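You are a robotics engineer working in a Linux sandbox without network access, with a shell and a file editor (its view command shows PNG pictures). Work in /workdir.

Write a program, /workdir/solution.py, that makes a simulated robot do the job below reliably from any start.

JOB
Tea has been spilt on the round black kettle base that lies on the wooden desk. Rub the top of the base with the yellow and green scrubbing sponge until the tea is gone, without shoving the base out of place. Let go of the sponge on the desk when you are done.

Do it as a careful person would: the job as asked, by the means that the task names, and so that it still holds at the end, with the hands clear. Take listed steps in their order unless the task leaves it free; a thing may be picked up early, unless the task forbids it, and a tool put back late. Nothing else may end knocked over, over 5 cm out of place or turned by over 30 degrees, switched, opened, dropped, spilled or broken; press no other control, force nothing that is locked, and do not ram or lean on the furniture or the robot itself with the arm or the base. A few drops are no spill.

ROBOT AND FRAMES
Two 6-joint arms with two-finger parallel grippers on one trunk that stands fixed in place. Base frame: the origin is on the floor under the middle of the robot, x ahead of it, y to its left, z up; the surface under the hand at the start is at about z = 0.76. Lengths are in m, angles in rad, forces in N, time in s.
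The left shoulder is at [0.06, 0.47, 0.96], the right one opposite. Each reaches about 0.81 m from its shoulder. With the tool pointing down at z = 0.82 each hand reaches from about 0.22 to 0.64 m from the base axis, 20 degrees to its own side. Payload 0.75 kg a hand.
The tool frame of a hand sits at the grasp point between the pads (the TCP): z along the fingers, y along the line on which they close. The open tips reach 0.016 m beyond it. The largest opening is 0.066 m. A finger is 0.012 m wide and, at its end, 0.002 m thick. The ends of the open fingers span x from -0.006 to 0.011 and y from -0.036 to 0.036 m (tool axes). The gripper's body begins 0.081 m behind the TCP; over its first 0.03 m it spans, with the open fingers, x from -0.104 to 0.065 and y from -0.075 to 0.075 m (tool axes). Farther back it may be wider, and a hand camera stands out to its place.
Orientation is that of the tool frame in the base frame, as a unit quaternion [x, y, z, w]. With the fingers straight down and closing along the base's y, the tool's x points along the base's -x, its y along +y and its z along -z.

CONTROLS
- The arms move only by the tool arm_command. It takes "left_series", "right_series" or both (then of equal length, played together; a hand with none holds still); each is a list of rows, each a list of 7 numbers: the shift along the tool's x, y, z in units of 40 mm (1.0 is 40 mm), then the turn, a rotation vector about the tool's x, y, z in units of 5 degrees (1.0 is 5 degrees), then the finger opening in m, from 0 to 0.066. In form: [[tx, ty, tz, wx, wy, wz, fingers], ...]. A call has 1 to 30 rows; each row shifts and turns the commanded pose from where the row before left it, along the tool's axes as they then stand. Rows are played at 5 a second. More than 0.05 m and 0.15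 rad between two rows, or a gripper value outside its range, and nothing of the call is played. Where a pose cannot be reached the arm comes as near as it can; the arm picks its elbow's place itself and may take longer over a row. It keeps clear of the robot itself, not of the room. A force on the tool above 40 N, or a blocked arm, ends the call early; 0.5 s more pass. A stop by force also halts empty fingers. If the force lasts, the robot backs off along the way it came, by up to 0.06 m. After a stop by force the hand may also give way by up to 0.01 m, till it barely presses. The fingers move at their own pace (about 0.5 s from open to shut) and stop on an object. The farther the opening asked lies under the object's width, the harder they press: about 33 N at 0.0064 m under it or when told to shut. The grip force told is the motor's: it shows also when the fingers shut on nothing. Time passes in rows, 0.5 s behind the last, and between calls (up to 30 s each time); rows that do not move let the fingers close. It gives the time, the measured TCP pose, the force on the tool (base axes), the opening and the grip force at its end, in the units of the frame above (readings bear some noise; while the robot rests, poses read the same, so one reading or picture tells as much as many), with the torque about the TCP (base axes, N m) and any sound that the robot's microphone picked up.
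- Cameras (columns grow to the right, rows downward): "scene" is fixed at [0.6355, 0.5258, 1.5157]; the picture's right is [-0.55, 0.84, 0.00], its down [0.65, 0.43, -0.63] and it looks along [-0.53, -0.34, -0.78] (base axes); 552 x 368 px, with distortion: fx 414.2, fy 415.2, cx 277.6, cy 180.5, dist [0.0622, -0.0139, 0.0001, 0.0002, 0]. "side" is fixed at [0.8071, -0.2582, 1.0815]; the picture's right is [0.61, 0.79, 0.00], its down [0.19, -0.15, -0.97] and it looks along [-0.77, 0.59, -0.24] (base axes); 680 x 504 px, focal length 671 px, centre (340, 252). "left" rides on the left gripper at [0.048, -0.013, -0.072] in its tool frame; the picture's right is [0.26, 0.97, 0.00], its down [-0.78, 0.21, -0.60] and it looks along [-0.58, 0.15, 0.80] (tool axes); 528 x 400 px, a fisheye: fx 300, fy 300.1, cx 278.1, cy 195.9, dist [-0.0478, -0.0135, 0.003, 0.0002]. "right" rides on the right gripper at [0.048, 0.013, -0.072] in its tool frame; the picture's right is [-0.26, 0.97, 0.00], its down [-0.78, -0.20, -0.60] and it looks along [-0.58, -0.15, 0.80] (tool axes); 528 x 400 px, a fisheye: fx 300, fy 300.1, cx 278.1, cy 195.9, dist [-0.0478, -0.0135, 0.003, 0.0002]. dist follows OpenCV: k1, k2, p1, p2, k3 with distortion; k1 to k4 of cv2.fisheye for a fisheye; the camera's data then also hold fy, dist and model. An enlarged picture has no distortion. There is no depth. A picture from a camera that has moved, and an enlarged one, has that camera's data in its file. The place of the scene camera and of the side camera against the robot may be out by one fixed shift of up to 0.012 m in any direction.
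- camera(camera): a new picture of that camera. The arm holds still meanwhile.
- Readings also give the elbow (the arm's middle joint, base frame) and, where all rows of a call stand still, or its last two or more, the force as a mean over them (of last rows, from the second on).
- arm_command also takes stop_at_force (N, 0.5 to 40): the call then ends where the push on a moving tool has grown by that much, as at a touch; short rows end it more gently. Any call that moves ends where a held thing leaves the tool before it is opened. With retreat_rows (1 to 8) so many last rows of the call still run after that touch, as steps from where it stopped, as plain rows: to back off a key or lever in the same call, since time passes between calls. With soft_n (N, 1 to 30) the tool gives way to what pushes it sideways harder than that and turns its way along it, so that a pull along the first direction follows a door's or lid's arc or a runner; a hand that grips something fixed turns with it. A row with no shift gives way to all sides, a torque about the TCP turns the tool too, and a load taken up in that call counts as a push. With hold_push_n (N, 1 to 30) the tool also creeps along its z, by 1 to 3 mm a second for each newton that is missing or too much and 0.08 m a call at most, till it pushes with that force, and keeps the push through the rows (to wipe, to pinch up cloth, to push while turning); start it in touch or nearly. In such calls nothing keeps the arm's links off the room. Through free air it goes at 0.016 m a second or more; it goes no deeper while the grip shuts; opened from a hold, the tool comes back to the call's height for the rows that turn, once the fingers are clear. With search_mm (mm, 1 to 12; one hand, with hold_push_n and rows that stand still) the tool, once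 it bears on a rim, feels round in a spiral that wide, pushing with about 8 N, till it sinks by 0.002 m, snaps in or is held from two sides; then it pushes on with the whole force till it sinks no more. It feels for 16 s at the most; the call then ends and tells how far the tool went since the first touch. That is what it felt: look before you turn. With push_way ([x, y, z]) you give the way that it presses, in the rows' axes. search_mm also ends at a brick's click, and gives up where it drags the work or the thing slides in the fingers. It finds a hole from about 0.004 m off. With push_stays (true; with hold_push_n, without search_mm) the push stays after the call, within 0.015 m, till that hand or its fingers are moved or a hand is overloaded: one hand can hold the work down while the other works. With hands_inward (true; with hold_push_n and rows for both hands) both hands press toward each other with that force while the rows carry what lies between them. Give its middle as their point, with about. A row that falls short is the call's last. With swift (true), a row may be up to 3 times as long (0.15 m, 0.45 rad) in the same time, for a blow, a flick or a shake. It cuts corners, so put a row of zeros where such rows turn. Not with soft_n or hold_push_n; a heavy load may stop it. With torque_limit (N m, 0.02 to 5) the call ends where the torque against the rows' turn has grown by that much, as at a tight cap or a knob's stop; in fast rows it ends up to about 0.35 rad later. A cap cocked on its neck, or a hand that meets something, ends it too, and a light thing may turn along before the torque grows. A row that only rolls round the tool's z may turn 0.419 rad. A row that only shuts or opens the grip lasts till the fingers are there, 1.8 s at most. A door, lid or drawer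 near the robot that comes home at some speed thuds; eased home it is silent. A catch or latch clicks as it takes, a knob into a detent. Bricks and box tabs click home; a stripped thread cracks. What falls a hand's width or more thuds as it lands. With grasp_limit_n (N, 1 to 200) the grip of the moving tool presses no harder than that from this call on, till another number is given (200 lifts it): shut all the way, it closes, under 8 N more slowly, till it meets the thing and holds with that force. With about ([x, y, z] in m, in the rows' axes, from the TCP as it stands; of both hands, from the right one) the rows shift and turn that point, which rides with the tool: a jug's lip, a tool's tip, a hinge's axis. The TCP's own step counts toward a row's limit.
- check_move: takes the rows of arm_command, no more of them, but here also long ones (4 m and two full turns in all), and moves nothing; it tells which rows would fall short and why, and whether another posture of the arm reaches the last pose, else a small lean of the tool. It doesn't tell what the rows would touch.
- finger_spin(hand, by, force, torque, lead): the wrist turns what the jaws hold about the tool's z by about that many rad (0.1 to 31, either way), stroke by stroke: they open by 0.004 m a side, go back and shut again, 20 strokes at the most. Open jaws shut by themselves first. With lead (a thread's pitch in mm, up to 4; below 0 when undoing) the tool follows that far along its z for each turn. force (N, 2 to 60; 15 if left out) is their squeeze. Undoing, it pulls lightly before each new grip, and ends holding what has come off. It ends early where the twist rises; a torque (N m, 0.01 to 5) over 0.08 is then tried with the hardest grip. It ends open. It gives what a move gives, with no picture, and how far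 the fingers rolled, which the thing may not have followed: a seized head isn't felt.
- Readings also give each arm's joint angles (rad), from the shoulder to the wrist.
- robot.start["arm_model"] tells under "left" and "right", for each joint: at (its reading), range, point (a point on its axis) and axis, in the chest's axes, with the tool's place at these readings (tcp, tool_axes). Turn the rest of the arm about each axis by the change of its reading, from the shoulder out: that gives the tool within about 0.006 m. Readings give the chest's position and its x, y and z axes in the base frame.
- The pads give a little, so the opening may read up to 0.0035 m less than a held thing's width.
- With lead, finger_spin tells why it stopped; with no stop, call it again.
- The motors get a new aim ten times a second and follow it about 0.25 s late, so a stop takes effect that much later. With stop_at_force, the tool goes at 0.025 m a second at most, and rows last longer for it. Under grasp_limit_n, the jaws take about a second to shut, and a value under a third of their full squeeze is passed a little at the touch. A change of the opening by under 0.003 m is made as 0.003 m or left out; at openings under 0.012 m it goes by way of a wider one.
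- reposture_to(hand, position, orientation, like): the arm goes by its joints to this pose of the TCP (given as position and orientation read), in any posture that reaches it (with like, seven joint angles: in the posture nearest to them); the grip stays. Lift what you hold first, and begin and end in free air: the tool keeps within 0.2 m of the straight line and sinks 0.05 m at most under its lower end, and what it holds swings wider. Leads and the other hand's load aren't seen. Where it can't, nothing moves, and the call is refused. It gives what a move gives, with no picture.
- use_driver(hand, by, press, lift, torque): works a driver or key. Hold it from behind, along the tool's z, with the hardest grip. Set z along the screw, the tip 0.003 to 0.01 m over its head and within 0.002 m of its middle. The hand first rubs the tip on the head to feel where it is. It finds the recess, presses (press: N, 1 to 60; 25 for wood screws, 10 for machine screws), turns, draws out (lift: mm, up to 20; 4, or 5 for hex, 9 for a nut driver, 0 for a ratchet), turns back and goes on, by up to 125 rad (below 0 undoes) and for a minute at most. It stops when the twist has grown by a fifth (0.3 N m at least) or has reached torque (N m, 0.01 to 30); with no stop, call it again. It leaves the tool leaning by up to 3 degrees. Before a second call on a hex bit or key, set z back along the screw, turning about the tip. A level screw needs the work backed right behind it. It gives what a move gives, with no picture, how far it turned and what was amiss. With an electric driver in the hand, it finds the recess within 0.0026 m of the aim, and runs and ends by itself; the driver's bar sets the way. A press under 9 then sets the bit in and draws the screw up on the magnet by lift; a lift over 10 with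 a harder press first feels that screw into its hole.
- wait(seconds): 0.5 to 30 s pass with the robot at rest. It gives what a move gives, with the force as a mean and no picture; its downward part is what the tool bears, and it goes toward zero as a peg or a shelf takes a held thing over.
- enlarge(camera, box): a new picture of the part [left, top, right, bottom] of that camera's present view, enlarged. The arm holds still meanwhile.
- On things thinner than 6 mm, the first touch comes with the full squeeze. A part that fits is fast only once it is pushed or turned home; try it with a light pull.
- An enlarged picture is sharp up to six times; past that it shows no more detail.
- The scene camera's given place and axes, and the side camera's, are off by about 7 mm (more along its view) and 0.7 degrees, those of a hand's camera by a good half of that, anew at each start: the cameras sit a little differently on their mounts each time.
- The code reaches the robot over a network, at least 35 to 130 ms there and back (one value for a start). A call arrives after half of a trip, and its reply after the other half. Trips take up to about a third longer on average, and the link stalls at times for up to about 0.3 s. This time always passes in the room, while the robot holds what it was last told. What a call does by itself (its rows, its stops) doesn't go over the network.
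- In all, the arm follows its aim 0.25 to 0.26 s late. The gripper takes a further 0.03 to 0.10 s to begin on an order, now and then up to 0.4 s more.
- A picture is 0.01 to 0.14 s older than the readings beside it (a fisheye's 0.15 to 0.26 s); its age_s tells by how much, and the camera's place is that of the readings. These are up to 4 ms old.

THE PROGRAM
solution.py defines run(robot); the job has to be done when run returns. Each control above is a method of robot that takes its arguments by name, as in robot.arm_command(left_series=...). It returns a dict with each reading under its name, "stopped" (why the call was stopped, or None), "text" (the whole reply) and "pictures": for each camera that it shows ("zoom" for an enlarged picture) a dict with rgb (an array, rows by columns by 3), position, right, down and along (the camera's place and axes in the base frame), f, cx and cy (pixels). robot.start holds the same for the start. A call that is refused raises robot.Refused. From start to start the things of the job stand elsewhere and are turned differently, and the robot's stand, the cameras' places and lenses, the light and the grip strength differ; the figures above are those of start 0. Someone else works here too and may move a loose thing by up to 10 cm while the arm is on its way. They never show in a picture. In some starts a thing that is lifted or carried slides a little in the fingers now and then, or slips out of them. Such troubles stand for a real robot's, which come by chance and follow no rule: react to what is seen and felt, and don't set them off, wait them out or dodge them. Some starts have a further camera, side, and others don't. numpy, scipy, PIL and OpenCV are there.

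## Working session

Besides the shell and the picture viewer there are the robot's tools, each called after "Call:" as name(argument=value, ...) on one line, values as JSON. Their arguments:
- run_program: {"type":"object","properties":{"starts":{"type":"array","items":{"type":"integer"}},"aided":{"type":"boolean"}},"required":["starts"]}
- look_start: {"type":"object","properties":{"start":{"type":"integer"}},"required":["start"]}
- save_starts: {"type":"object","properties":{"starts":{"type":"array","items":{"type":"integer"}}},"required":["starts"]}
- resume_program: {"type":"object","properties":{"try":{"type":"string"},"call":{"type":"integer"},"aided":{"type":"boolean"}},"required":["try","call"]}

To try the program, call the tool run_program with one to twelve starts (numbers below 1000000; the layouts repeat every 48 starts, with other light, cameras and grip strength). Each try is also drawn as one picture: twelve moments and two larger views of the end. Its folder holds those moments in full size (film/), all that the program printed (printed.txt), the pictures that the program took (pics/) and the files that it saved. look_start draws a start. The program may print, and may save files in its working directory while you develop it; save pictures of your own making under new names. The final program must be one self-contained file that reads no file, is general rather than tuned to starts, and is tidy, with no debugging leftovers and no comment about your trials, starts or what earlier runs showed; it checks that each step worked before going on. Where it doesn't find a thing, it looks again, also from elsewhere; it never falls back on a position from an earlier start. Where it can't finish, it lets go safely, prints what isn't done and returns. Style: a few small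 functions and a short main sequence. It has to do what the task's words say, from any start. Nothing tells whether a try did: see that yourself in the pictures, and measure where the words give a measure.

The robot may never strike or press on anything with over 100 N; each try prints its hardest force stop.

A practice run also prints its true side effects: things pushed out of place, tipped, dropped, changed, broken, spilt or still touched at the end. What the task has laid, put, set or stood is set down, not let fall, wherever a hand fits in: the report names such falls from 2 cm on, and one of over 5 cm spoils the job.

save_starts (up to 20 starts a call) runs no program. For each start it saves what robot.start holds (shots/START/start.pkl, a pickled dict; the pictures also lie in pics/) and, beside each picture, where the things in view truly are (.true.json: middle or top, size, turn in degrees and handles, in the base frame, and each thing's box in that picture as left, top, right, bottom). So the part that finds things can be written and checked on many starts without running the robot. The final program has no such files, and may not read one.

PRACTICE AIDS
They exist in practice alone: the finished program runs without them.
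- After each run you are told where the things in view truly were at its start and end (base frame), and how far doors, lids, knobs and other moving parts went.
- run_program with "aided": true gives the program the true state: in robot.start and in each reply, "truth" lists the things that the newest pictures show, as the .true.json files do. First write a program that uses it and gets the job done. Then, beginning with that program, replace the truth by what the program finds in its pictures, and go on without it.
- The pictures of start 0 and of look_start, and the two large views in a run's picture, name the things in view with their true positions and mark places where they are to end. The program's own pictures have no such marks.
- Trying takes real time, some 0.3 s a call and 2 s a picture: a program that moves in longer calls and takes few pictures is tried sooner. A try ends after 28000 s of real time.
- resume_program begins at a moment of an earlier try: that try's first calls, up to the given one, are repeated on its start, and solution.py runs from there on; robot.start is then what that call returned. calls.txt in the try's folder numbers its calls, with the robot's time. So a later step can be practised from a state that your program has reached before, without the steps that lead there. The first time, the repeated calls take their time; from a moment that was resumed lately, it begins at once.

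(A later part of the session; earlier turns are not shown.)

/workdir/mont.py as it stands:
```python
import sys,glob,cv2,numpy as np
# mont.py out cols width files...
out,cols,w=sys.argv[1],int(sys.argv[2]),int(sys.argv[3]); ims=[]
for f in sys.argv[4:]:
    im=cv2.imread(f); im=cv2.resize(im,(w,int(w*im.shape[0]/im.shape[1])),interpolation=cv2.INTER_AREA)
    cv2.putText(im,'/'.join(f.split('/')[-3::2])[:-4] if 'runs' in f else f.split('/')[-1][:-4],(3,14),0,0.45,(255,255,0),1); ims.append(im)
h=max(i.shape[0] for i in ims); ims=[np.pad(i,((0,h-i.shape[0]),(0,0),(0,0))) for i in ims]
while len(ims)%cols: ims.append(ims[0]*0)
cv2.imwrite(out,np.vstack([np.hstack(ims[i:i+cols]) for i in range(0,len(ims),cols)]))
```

```bash
cd /workdir && sed -n '/Beginning/,/t115/p' runs/028_start15/log.txt | cut -c1-130;  sed -n '/t150 fit_sponge/,$p' runs/028_start15/log.txt | cut -c1-130; ls runs/028_start15/pics/*left.png | xargs -n1 basename | tr '\n' ' '; echo; ls runs/028_start14/pics/*left.png | xargs -n1 basename | tr '\n' ' '; echo;  ls runs/028_start18/pics/*right.png | tail -8| xargs -n1 basename | tr '\n' ' '
```

```text
Beginning again: the fingers did not get round the sponge.
 t88 fit_sponge [327, -61, 789] 154 [9.2, 1.0] e1.06 n140 S[334, -51, 776, 793] B([390, 120], -90.0)
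 t88 seat [18, 4, -8] -1.1
 t92 clings False S[341, -31, 776, 792] B([390, 120], -90.0)
 t108 fit_base [386, 109, 785] [2.3, 1.3] n26 e0.38 S[341, -31, 776, 792] B([390, 120], -90.0)
 t111 fit_base [386, 112, 783] [2.8, 1.8] n26 e0.37 S[341, -31, 776, 792] B([390, 120], -90.0)
 t115 fit_base [382, 108, 781] [2.7, 2.5] n28 e0.46 S[341, -31, 776, 792] B([390, 120], -90.0)
 t150 fit_sponge [331, -37, 791] 162 [-0.8, 2.3] e0.36 n135 S[337, -48, 776, 792] B([390, 120], -90.0)
 t150 seat [27, 1, -18] -1.1
 t154 clings False S[336, -48, 776, 792] B([390, 120], -90.0)
 t172 fit_sponge [329, -59, 789] 162 [4.0, 2.2] e0.28 n148 S[336, -48, 776, 792] B([390, 120], -90.0)
 t174 fit_sponge [333, -58, 792] 162 [3.6, 2.5] e0.34 n213 S[336, -48, 776, 792] B([390, 120], -90.0)
 t176 fit_sponge [333, -58, 793] 162 [3.5, 2.4] e0.32 n207 S[336, -48, 776, 792] B([390, 120], -90.0)
 t182 fit_sponge [330, -67, 789] 167 [5.4, 1.6] e0.42 n141 S[336, -55, 776, 792] B([390, 120], -90.0)
 t182 seat [25, 0, -14] 1.1
 t182 seat [25, 0, -14] 1.1
 t185 fit_sponge [330, -70, 789] 167 [4.1, 1.4] e0.40 n141 S[337, -58, 776, 792] B([390, 120], -90.0)
 t185 seat [25, -2, -21] 0.1
 t185 seat [25, -2, -21] 0.1
   STOP stopped in row 3 (left hand): the held thing left the tool; the commanded pose is now the measured one
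 t190 pick_up left [25, 21, 0] 4.4 S[335, -55, 818, 836] B([390, 120], -90.0) shift[5, 5, 0]
 t190 plan_strokes [[-33.4, 15.5], [-3.6, 15.5], [26.2, 15.5]]
 t197 fit_base [386, 113, 785] [1.9, 2.8] n16 e0.54 S[399, 107, 821, 851] B([390, 120], -90.0)
 t208 fit_base [383, 113, 784] [1.8, 2.2] n13 e0.58 S[409, 123, 822, 853] B([390, 120], -90.0)
 t220 fit_base [374, 111, 784] [1.8, 4.8] n13 e0.55 S[404, 133, 824, 855] B([390, 120], -90.0)
 t228 free_place [330, -35, 790] 161 [4.1, 1.4]
 t241 fit_sponge [331, -37, 790] 159 [3.2, 0.9] e0.54 n141 S[336, -25, 776, 792] B([369, 110], -90.0)
 t241 seat [27, 0, -18] -1.6
 t245 clings False S[335, -24, 776, 792] B([369, 110], -90.0)
 t256 fit_base [365, 99, 784] [2.6, 1.5] n27 e0.40 S[335, -24, 776, 792] B([369, 110], -90.0)
 t259 fit_base [366, 101, 783] [2.9, 1.3] n28 e0.45 S[335, -24, 776, 792] B([369, 110], -90.0)
 t263 fit_base [363, 96, 783] [2.1, 1.7] n27 e0.41 S[335, -24, 776, 792] B([369, 110], -90.0)
 t263 find_tea 0 0
The tea is gone and the sponge lies on the desk.
000_left.png 004_left.png 011_left.png 015_left.png 019_left.png 023_left.png 030_left.png 073_left.png 077_left.png 081_left.png 084_left.png 088_left.png 096_left.png 102_left.png 105_left.png 109_left.png 113_left.png 151_left.png 154_left.png 157_left.png 161_left.png 164_left.png 171_left.png 177_left.png 183_left.png 192_left.png 195_left.png 199_left.png 205_left.png 209_left.png 212_left.png 216_left.png 
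000_left.png 004_left.png 011_left.png 014_left.png 018_left.png 022_left.png 029_left.png 034_left.png 037_left.png 041_left.png 044_left.png 050_left.png 057_left.png 064_left.png 070_left.png 081_left.png 084_left.png 088_left.png 090_left.png 096_left.png 099_left.png 103_left.png 106_left.png 110_left.png 117_left.png 120_left.png 124_left.png 128_left.png 
251_right.png 254_right.png 257_right.png 265_right.png 268_right.png 270_right.png 288_right.png 303_right.png 
```

```bash
cd /workdir && A=runs/028_start15/pics; B=runs/028_start14/pics; C=runs/028_start18/pics; python3 mont.py my/a.png 4 460 $A/077_left.png $A/081_left.png $A/171_left.png $A/183_left.png $B/084_left.png $B/088_left.png $C/265_right.png $C/268_right.png
```

```text
(no output)
```

View /workdir/my/a.png

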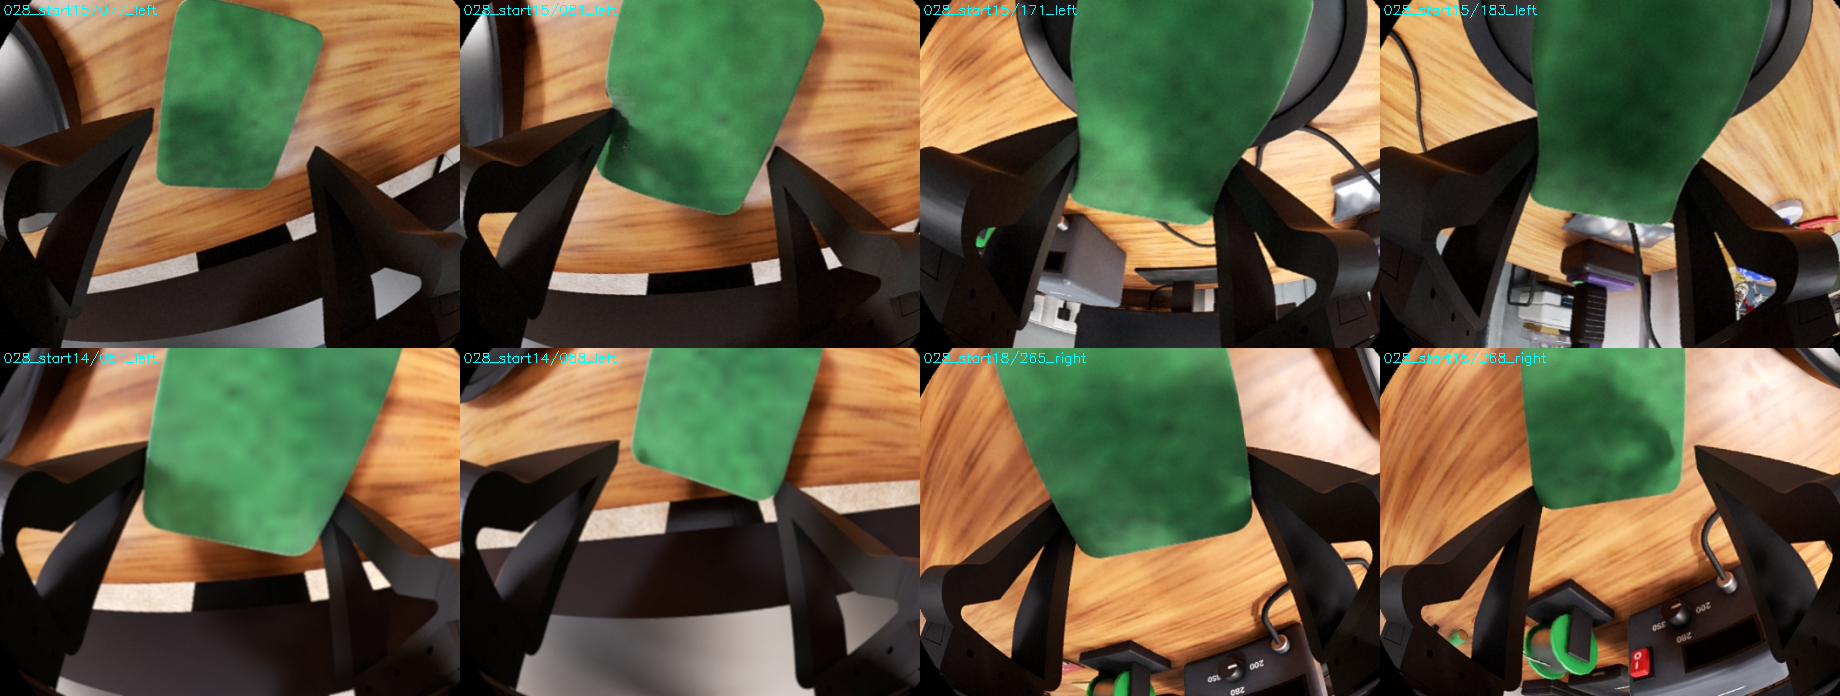

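```bash
cd /workdir && cat build.sh && wc -l src/*.py hooks.py && cat src/a_head.py src/b_vision.py src/c_fit.py
```

```text
#!/bin/bash
# build.sh [extra files appended to solution.py]
cd /workdir; cat src/[a-e]_*.py > main.py; cat main.py "$@" > solution.py
  100 src/a_head.py
  115 src/b_vision.py
   89 src/c_fit.py
  153 src/d_hand.py
  365 src/e_job.py
   70 hooks.py
  892 total
"""Rub the spilt tea off the kettle base with the sponge, then leave the sponge on the desk."""
from collections import namedtuple

import cv2
import numpy as np
from scipy.ndimage import map_coordinates
from scipy.optimize import least_squares
from scipy.spatial.transform import Rotation

UP = np.array([0.0, 0.0, 1.0])
DESK_Z = 0.76
SPONGE = np.array([0.093, 0.063, 0.030])     # length and width of the green face, and its height
SPONGE_CORNER = 0.007
BASE_RADIUS, BASE_HEIGHT = 0.0895, 0.023
DISH_RADIUS, RIM_HEIGHT = 0.0755, 0.006      # the flat top of the base lies inside a low rim

OPEN = 0.066
TIP = np.array([0.004, 0.0, 0.016])          # midway between the fingertips, tool axes
# Outlines of the two open fingertips as the left hand's camera sees them, in the plane of the tips.
TIP_OUTLINES = np.array([[[0.0049, -0.0449], [0.009, -0.0325], [-0.0003, -0.032], [-0.0092, -0.0351]],
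                         [[0.0052, 0.0504], [0.009, 0.0339], [-0.0008, 0.0338], [-0.0112, 0.0396]]])
JOINTS = [0, 1, 3, 4, 5, 6]                  # the six readings that belong to moving joints
PLAY = np.array([0.003, 0.020, 0.010, 0.004, 0.005, 0.003])   # how far each joint trails its command

WRIST, REACH, TWIST = 0.2, 0.588, 2.6        # wrist behind the TCP, its greatest reach, the hand's greatest twist
PITCHES = (0.0, 0.15, 0.3, 0.45)             # pitching the fingers outwards adds to the reach
TRAVEL_Z = 0.93                              # an empty hand travels at least this high

# The sponge is held near one end. Its free end then yields like a brush and cannot drag the light base along.
SQUEEZE = 0.046                              # opening that holds the sponge
EDGE = np.array([0.044, 0.0, 0.032])         # the lower edge of the free end, from the middle of the top face
CARRY = 0.05                                 # the sponge is carried this high over the desk
SLIDE = 0.04                                 # the open fingers slide this far to come off its end
PRESS = 0.010                                # its edge is aimed this far under the surface that it rubs
ROUNDS = 8

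CELL = 0.005                                 # maps of the desk are drawn on this grid
GRID = np.stack(np.meshgrid(np.arange(-0.5, 0.9, CELL), np.arange(-1.1, 1.1, CELL), indexing="ij"), -1)


# What a near picture tells: the middle of a thing's top, and how the hand truly leans from its reading.
Sponge = namedtuple("Sponge", "middle yaw lean")
Base = namedtuple("Base", "middle lean")
# Where the sponge first lay, and a map of the bare wood.
Desk = namedtuple("Desk", "home bare")
# Where the fingertips sit on the sponge: along it from its middle, under its top, and the fingers' pitch.
Grip = namedtuple("Grip", "along depth pitch", defaults=(0.026, 0.021, 0.0))


class Trouble(Exception):
    """A step did not work."""


# ---------------------------------------------------------------- geometry

def turn(vector):
    return Rotation.from_rotvec(vector).as_matrix()


def turn_vector(matrix):
    return Rotation.from_matrix(matrix).as_rotvec()


def heading(angle):
    return np.array([np.cos(angle), np.sin(angle), 0.0])


def bearing(vector):
    return np.arctan2(vector[..., 1], vector[..., 0])


def nearest(angle, to, period=2 * np.pi):
    return to + (angle - to + period / 2) % period - period / 2


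def apart(first, second):
    return np.linalg.norm(first[..., :2] - second[..., :2], axis=-1)


def at_height(points, z):
    return np.concatenate([points[..., :2], np.full(points.shape[:-1] + (1,), z)], -1)


def fingers_down(yaw, pitch=0.0):
    """Tool axes with the hand camera looking towards yaw and the fingers pitched that way from straight down."""
    return np.column_stack([-heading(yaw), heading(yaw + np.pi / 2), -UP]) @ turn([0, -pitch, 0])


def level(lean):
    """The turn from the hand's axes as read to its true axes."""
    return turn([*lean, 0.0])


def line(start, end, step, angle=0.09):
    """Evenly spaced poses from start (left out) to end."""
    shift, twist = end[0] - start[0], turn_vector(start[1].T @ end[1])
    count = int(np.ceil(max(np.linalg.norm(shift) / step, np.linalg.norm(twist) / angle, 1)))
    return [(start[0] + shift * k / count, start[1] @ turn(twist * k / count)) for k in range(1, count + 1)]


# ---------------------------------------------------------------- pictures

class View:
    """A picture with its camera. A hand's camera also knows the point that the hand's lean turns about."""

    def __init__(self, picture):
        image = cv2.GaussianBlur(picture["rgb"].astype(np.float32), (0, 0), 0.7)
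        self.image = image * np.clip(225 / (np.percentile(image[..., 0], 97) + 1), 1, 4).astype(np.float32)
        self.position = self.pivot = np.array(picture["position"], float)
        axes = np.array([picture["right"], picture["down"], picture["along"]], float).T
        self.axes = Rotation.from_matrix(axes).as_matrix()
        self.focal = np.array([picture["f"], picture.get("fy", picture["f"])])
        self.centre = np.array([picture["cx"], picture["cy"]])
        fisheye, dist = picture.get("model") == "fisheye", np.array(picture.get("dist", np.zeros(5)), float)
        self.angles = np.linspace(0, 1.35 if fisheye else 0.9, 400)
        plain = self.angles if fisheye else np.tan(self.angles)
        terms = dist[:4] if fisheye else dist[[0, 1, 4]]
        self.radii = plain * (1 + sum(k * plain ** (2 * i + 2) for i, k in enumerate(terms)))
        red, green, blue = self.image.transpose(2, 0, 1)
        self.greenness = np.log((green + 10) / (np.maximum(red, blue) + 10))
        self.warmth = np.minimum(red - blue, 8 * (red - green)) + 3 * np.maximum(red - 205, 0)
        self.yellowness = np.where(green < 225, np.log((green + 10) / (blue + 10)), np.nan)
        self.brightness = self.image.max(2)

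    def pixels(self, points):
        local = (points - self.position) @ self.axes
        off_axis = np.linalg.norm(local[..., :2], axis=-1) + 1e-12
        radius = np.interp(np.arctan2(off_axis, local[..., 2]), self.angles, self.radii, right=9.0)
        return local[..., :2] * (radius / off_axis)[..., None] * self.focal + self.centre

    def rays(self, pixels):
        flat = (pixels - self.centre) / self.focal
        radius = np.linalg.norm(flat, axis=-1) + 1e-12
        angle = np.interp(radius, self.radii, self.angles)
        local = np.concatenate([flat * (np.sin(angle) / radius)[..., None], np.cos(angle)[..., None]], -1)
        return local @ self.axes.T

    def on_plane(self, rays, z, lean=(0.0, 0.0)):
        """Where rays meet a level plane, given the hand's true lean."""
        origin, rays = self.pivot + level(lean) @ (self.position - self.pivot), rays @ level(lean).T
        return origin + rays * ((z - origin[2]) / np.minimum(rays[..., 2], -0.02))[..., None]

    def inside(self, pixels, margin=2):
        return np.all((pixels >= margin) & (pixels < np.array(self.image.shape[1::-1]) - margin - 1), axis=-1)

    def read(self, channel, points):
        """A channel's values at points of the room; NaN where the picture does not show them."""
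        pixels = self.pixels(points)
        return np.where(self.inside(pixels), sample(channel, pixels), np.nan)


def sample(image, pixels):
    return map_coordinates(image, [pixels[..., 1], pixels[..., 0]], order=1, mode="nearest")


def green_outlines(view):
    contours, _ = cv2.findContours((view.greenness > 0.09).astype(np.uint8), cv2.RETR_EXTERNAL, cv2.CHAIN_APPROX_NONE)
    return [contour[:, 0] for contour in contours if cv2.contourArea(contour) > 80]


def sponge_sightings(view):
    """Green patches that could be the sponge's top: (likeness, middle, yaw, outline), the likeliest first."""
    found = []
    for outline in green_outlines(view):
        points = view.on_plane(view.rays(outline.astype(float)), DESK_Z + SPONGE[2])
        flat = (points[:, :2] * 1000).astype(np.float32)
        middle, size, angle = cv2.minAreaRect(flat)
        scale = np.sort(size)[::-1] / 1000 / SPONGE[:2]
        fill = cv2.contourArea(flat) / (np.prod(size) + 1e-9)
        likeness = np.exp(-np.sum(np.log(scale + 1e-9) ** 2) / 0.2 - max(0.88 - fill, 0) ** 2 / 0.03)
        yaw = np.radians(angle + (90 if size[1] > size[0] else 0))
        found.append((likeness, at_height(np.array(middle) / 1000, DESK_Z + SPONGE[2]), yaw, outline))
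    return sorted((one for one in found if one[0] > 0.1), key=lambda one: -one[0])


def spot_sponge(views):
    """Roughly where the sponge lies, from the sighting that the views agree on best; None if there is none."""
    seen = [one for view in views for one in sponge_sightings(view)]
    support = [one[0] + sum(other[0] for other in seen if apart(one[1], other[1]) < 0.06) for one in seen]
    return Sponge(*seen[np.argmax(support)][1:3], np.zeros(2)) if max(support, default=0) > 0.7 else None


def base_likeness(view):
    """For each cell of the grid, the share of a base's outline that shows round it as grey against wood."""
    warmth = np.stack([view.read(view.warmth, at_height(GRID, z)) for z in (DESK_Z, DESK_Z + BASE_HEIGHT)])
    grey, wood = np.all(warmth < 45, axis=0), np.any(warmth > 50, axis=0)

    def shifted(mask, radius, angle):
        return np.roll(mask, -np.round(heading(angle)[:2] * radius / CELL).astype(int), (0, 1))

    angles = np.linspace(0, 2 * np.pi, 40, endpoint=False)
    edge = np.mean([shifted(grey, 0.85 * BASE_RADIUS, a) & shifted(wood, 1.15 * BASE_RADIUS, a) for a in angles], 0)
    holes = np.mean([shifted(wood, 0.55 * BASE_RADIUS, a) for a in angles], 0)
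    return np.maximum(edge - 2 * holes - 0.3, 0).astype(np.float32) / 0.7


def spot_base(views, wrong):
    """The rough middle of the base's top, away from places that proved wrong; None if no view shows it."""
    votes = sum(cv2.GaussianBlur(cv2.dilate(base_likeness(view) ** 2, np.ones((7, 7))), (0, 0), 2) for view in views)
    for place in wrong:
        votes[apart(GRID, place) < 0.06] = 0
    best = np.unravel_index(votes.argmax(), votes.shape)
    return at_height(GRID[best], DESK_Z + BASE_HEIGHT) if votes[best] > 0.1 else None


def bare_desk(views):
    """For each cell of the grid, how surely the desk round it is bare wood, from -1 to 1."""
    bare = np.zeros(GRID.shape[:2], bool)
    for view in views:
        red, green, blue = (view.read(view.image[..., i], at_height(GRID, DESK_Z)) for i in range(3))
        steep = apart(GRID, view.position) < 2 * (view.position[2] - DESK_Z)
        bare |= steep & (red - blue > 85) & (green > 0.55 * red) & (green < red) & (green > blue)
    return cv2.GaussianBlur(bare * 2.0 - 1, (0, 0), 0.03 / CELL)


def camera_shift(side, view, axes, brightest):
    """How far a hand's camera sits from its given place (tool axes), from where it sees the open fingertips."""
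    image = np.log(brightest + 10.0)
    steps = np.arange(-32.0, 33.0)
    shifts = np.stack(np.meshgrid(steps, steps), -1).reshape(-1, 1, 2)
    tips, seen = [], []
    for outline in TIP_OUTLINES * [1, 1 if side == "left" else -1]:
        points = view.pivot + at_height(outline, TIP[2]) @ axes.T
        corners = view.pixels(points)
        along = np.repeat(np.diff(corners, axis=0), 10, axis=0)
        edge = np.repeat(corners[:-1], 10, axis=0) + along * np.tile(np.linspace(0.08, 0.92, 10), 3)[:, None]
        outward = along[:, ::-1] * [1, -1] / np.linalg.norm(along, axis=1)[:, None]
        outward *= 1.5 * np.sign(np.sum((edge - corners.mean(0)) * outward))
        contrast = sample(image, edge + shifts + outward) - sample(image, edge + shifts - outward)
        score = (np.clip(contrast, -0.3, 0.7) + 0.1 * contrast).mean(1)
        tips.append(points[1:3].mean(0))
        seen.append(view.pixels(tips[-1]) + shifts[score.argmax(), 0])
    return least_squares(lambda shift: (view.pixels(np.array(tips) - axes @ shift) - seen).ravel(),
                         np.zeros(3), x_scale=0.001).x


def fit_edge(misfit, start, expected, spread):
    """Find the values that bring an edge's misfit (pixels) down, heedless of outliers and near what is expected."""
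    def residuals(x):
        off = misfit(x)
        return np.r_[off / np.sqrt(1 + np.abs(off)) * 20 / np.sqrt(len(off)), (x - expected) / spread]

    return least_squares(residuals, start, x_scale=np.minimum(spread, 0.05))


def fit_sponge(view, outline):
    """Fit the sponge's top face to an outline in a near view: (sponge, mean misfit in pixels)."""
    rays, top = view.rays(outline.astype(float)), DESK_Z + SPONGE[2]

    def misfit(x):
        points = (view.on_plane(rays, x[2], x[4:]) - x[:3]) @ turn(UP * x[3])
        beyond = np.abs(points[:, :2]) - SPONGE[:2] / 2 + SPONGE_CORNER
        distance = np.linalg.norm(np.maximum(beyond, 0), axis=1) + np.minimum(beyond.max(1), 0) - SPONGE_CORNER
        return distance * view.focal[0] / np.linalg.norm(view.position - x[:3])

    middle, _, angle = cv2.minAreaRect((view.on_plane(rays, top)[:, :2] * 1000).astype(np.float32))
    starts = [np.array([*np.array(middle) / 1000, top, np.radians(angle + quarter), 0, 0]) for quarter in (0, 90)]
    spread = np.array([0.05, 0.05, 0.006, 1.0, 0.06, 0.06])
    x = min((fit_edge(misfit, start, start, spread) for start in starts), key=lambda fit: fit.cost).x
    return Sponge(x[:3], x[3], x[4:]), np.mean(np.abs(misfit(x)))


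def wood_edges(view):
    """Rays to where wood borders on something grey, and rays just beside them on the grey side."""
    wood = cv2.GaussianBlur((view.warmth > 50).astype(np.float32), (0, 0), 2)
    rows, columns = np.nonzero(cv2.Canny((wood * 255).astype(np.uint8), 60, 120))
    slope = np.stack(np.gradient(wood)[::-1], -1)[rows, columns]
    pixels, inward = np.stack([columns, rows], -1), -slope / (np.linalg.norm(slope, axis=1)[:, None] + 1e-9)
    keep = view.inside(pixels, 5) & (sample(view.greenness, pixels + 4 * inward) < 0.15)
    along = inward[:, ::-1] * [1, -1]
    return view.rays(pixels[keep]), view.rays((pixels + along)[keep])


def fit_base(view, guess, within):
    """Fit the base's outer edge near a guess; None unless a good part of the circle shows."""
    rays, beside = wood_edges(view)
    points = view.on_plane(rays, guess.middle[2], guess.lean)
    inward = np.cross(view.on_plane(beside, guess.middle[2], guess.lean) - points, UP)
    inward /= np.linalg.norm(inward, axis=1)[:, None]
    votes = points + BASE_RADIUS * inward
    keep = (apart(votes, guess.middle) < within) & (np.sum((view.position - points) * inward, 1) > 0)
    if keep.sum() < 40:
        return None
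    rays, inward, votes = rays[keep], inward[keep], votes[keep]
    sectors = np.eye(36)[np.floor(bearing(inward) * 18 / np.pi).astype(int) % 36]
    coverage = np.minimum((apart(votes[:, None], votes) < 0.015) @ sectors, 5).sum(1)
    x = np.r_[votes[coverage.argmax()], guess.lean]

    def misfit(x):
        off = apart(view.on_plane(rays[chosen], x[2], x[3:]), x) - BASE_RADIUS
        return off * view.focal[0] / np.linalg.norm(view.position - x[:3])

    expected, spread = x, np.array([0.05, 0.05, 0.005, 0.03, 0.03])
    for slack in (0.015, 0.006, 0.003):
        outward = view.on_plane(rays, x[2], x[3:]) - x[:3]
        radius = np.linalg.norm(outward, axis=1)
        chosen = (np.abs(radius - BASE_RADIUS) < slack) & (np.sum(outward * inward, 1) < -0.95 * radius)
        if np.sum(sectors[chosen].sum(0) >= 3) < 8:
            return None
        x = fit_edge(misfit, x, expected, spread).x
    fit_base.dbg = (np.sum(sectors[chosen].sum(0) >= 3), np.mean(np.abs(misfit(x))), view.pixels(view.position + rays[chosen]))
    return Base(x[:3], x[3:])
```

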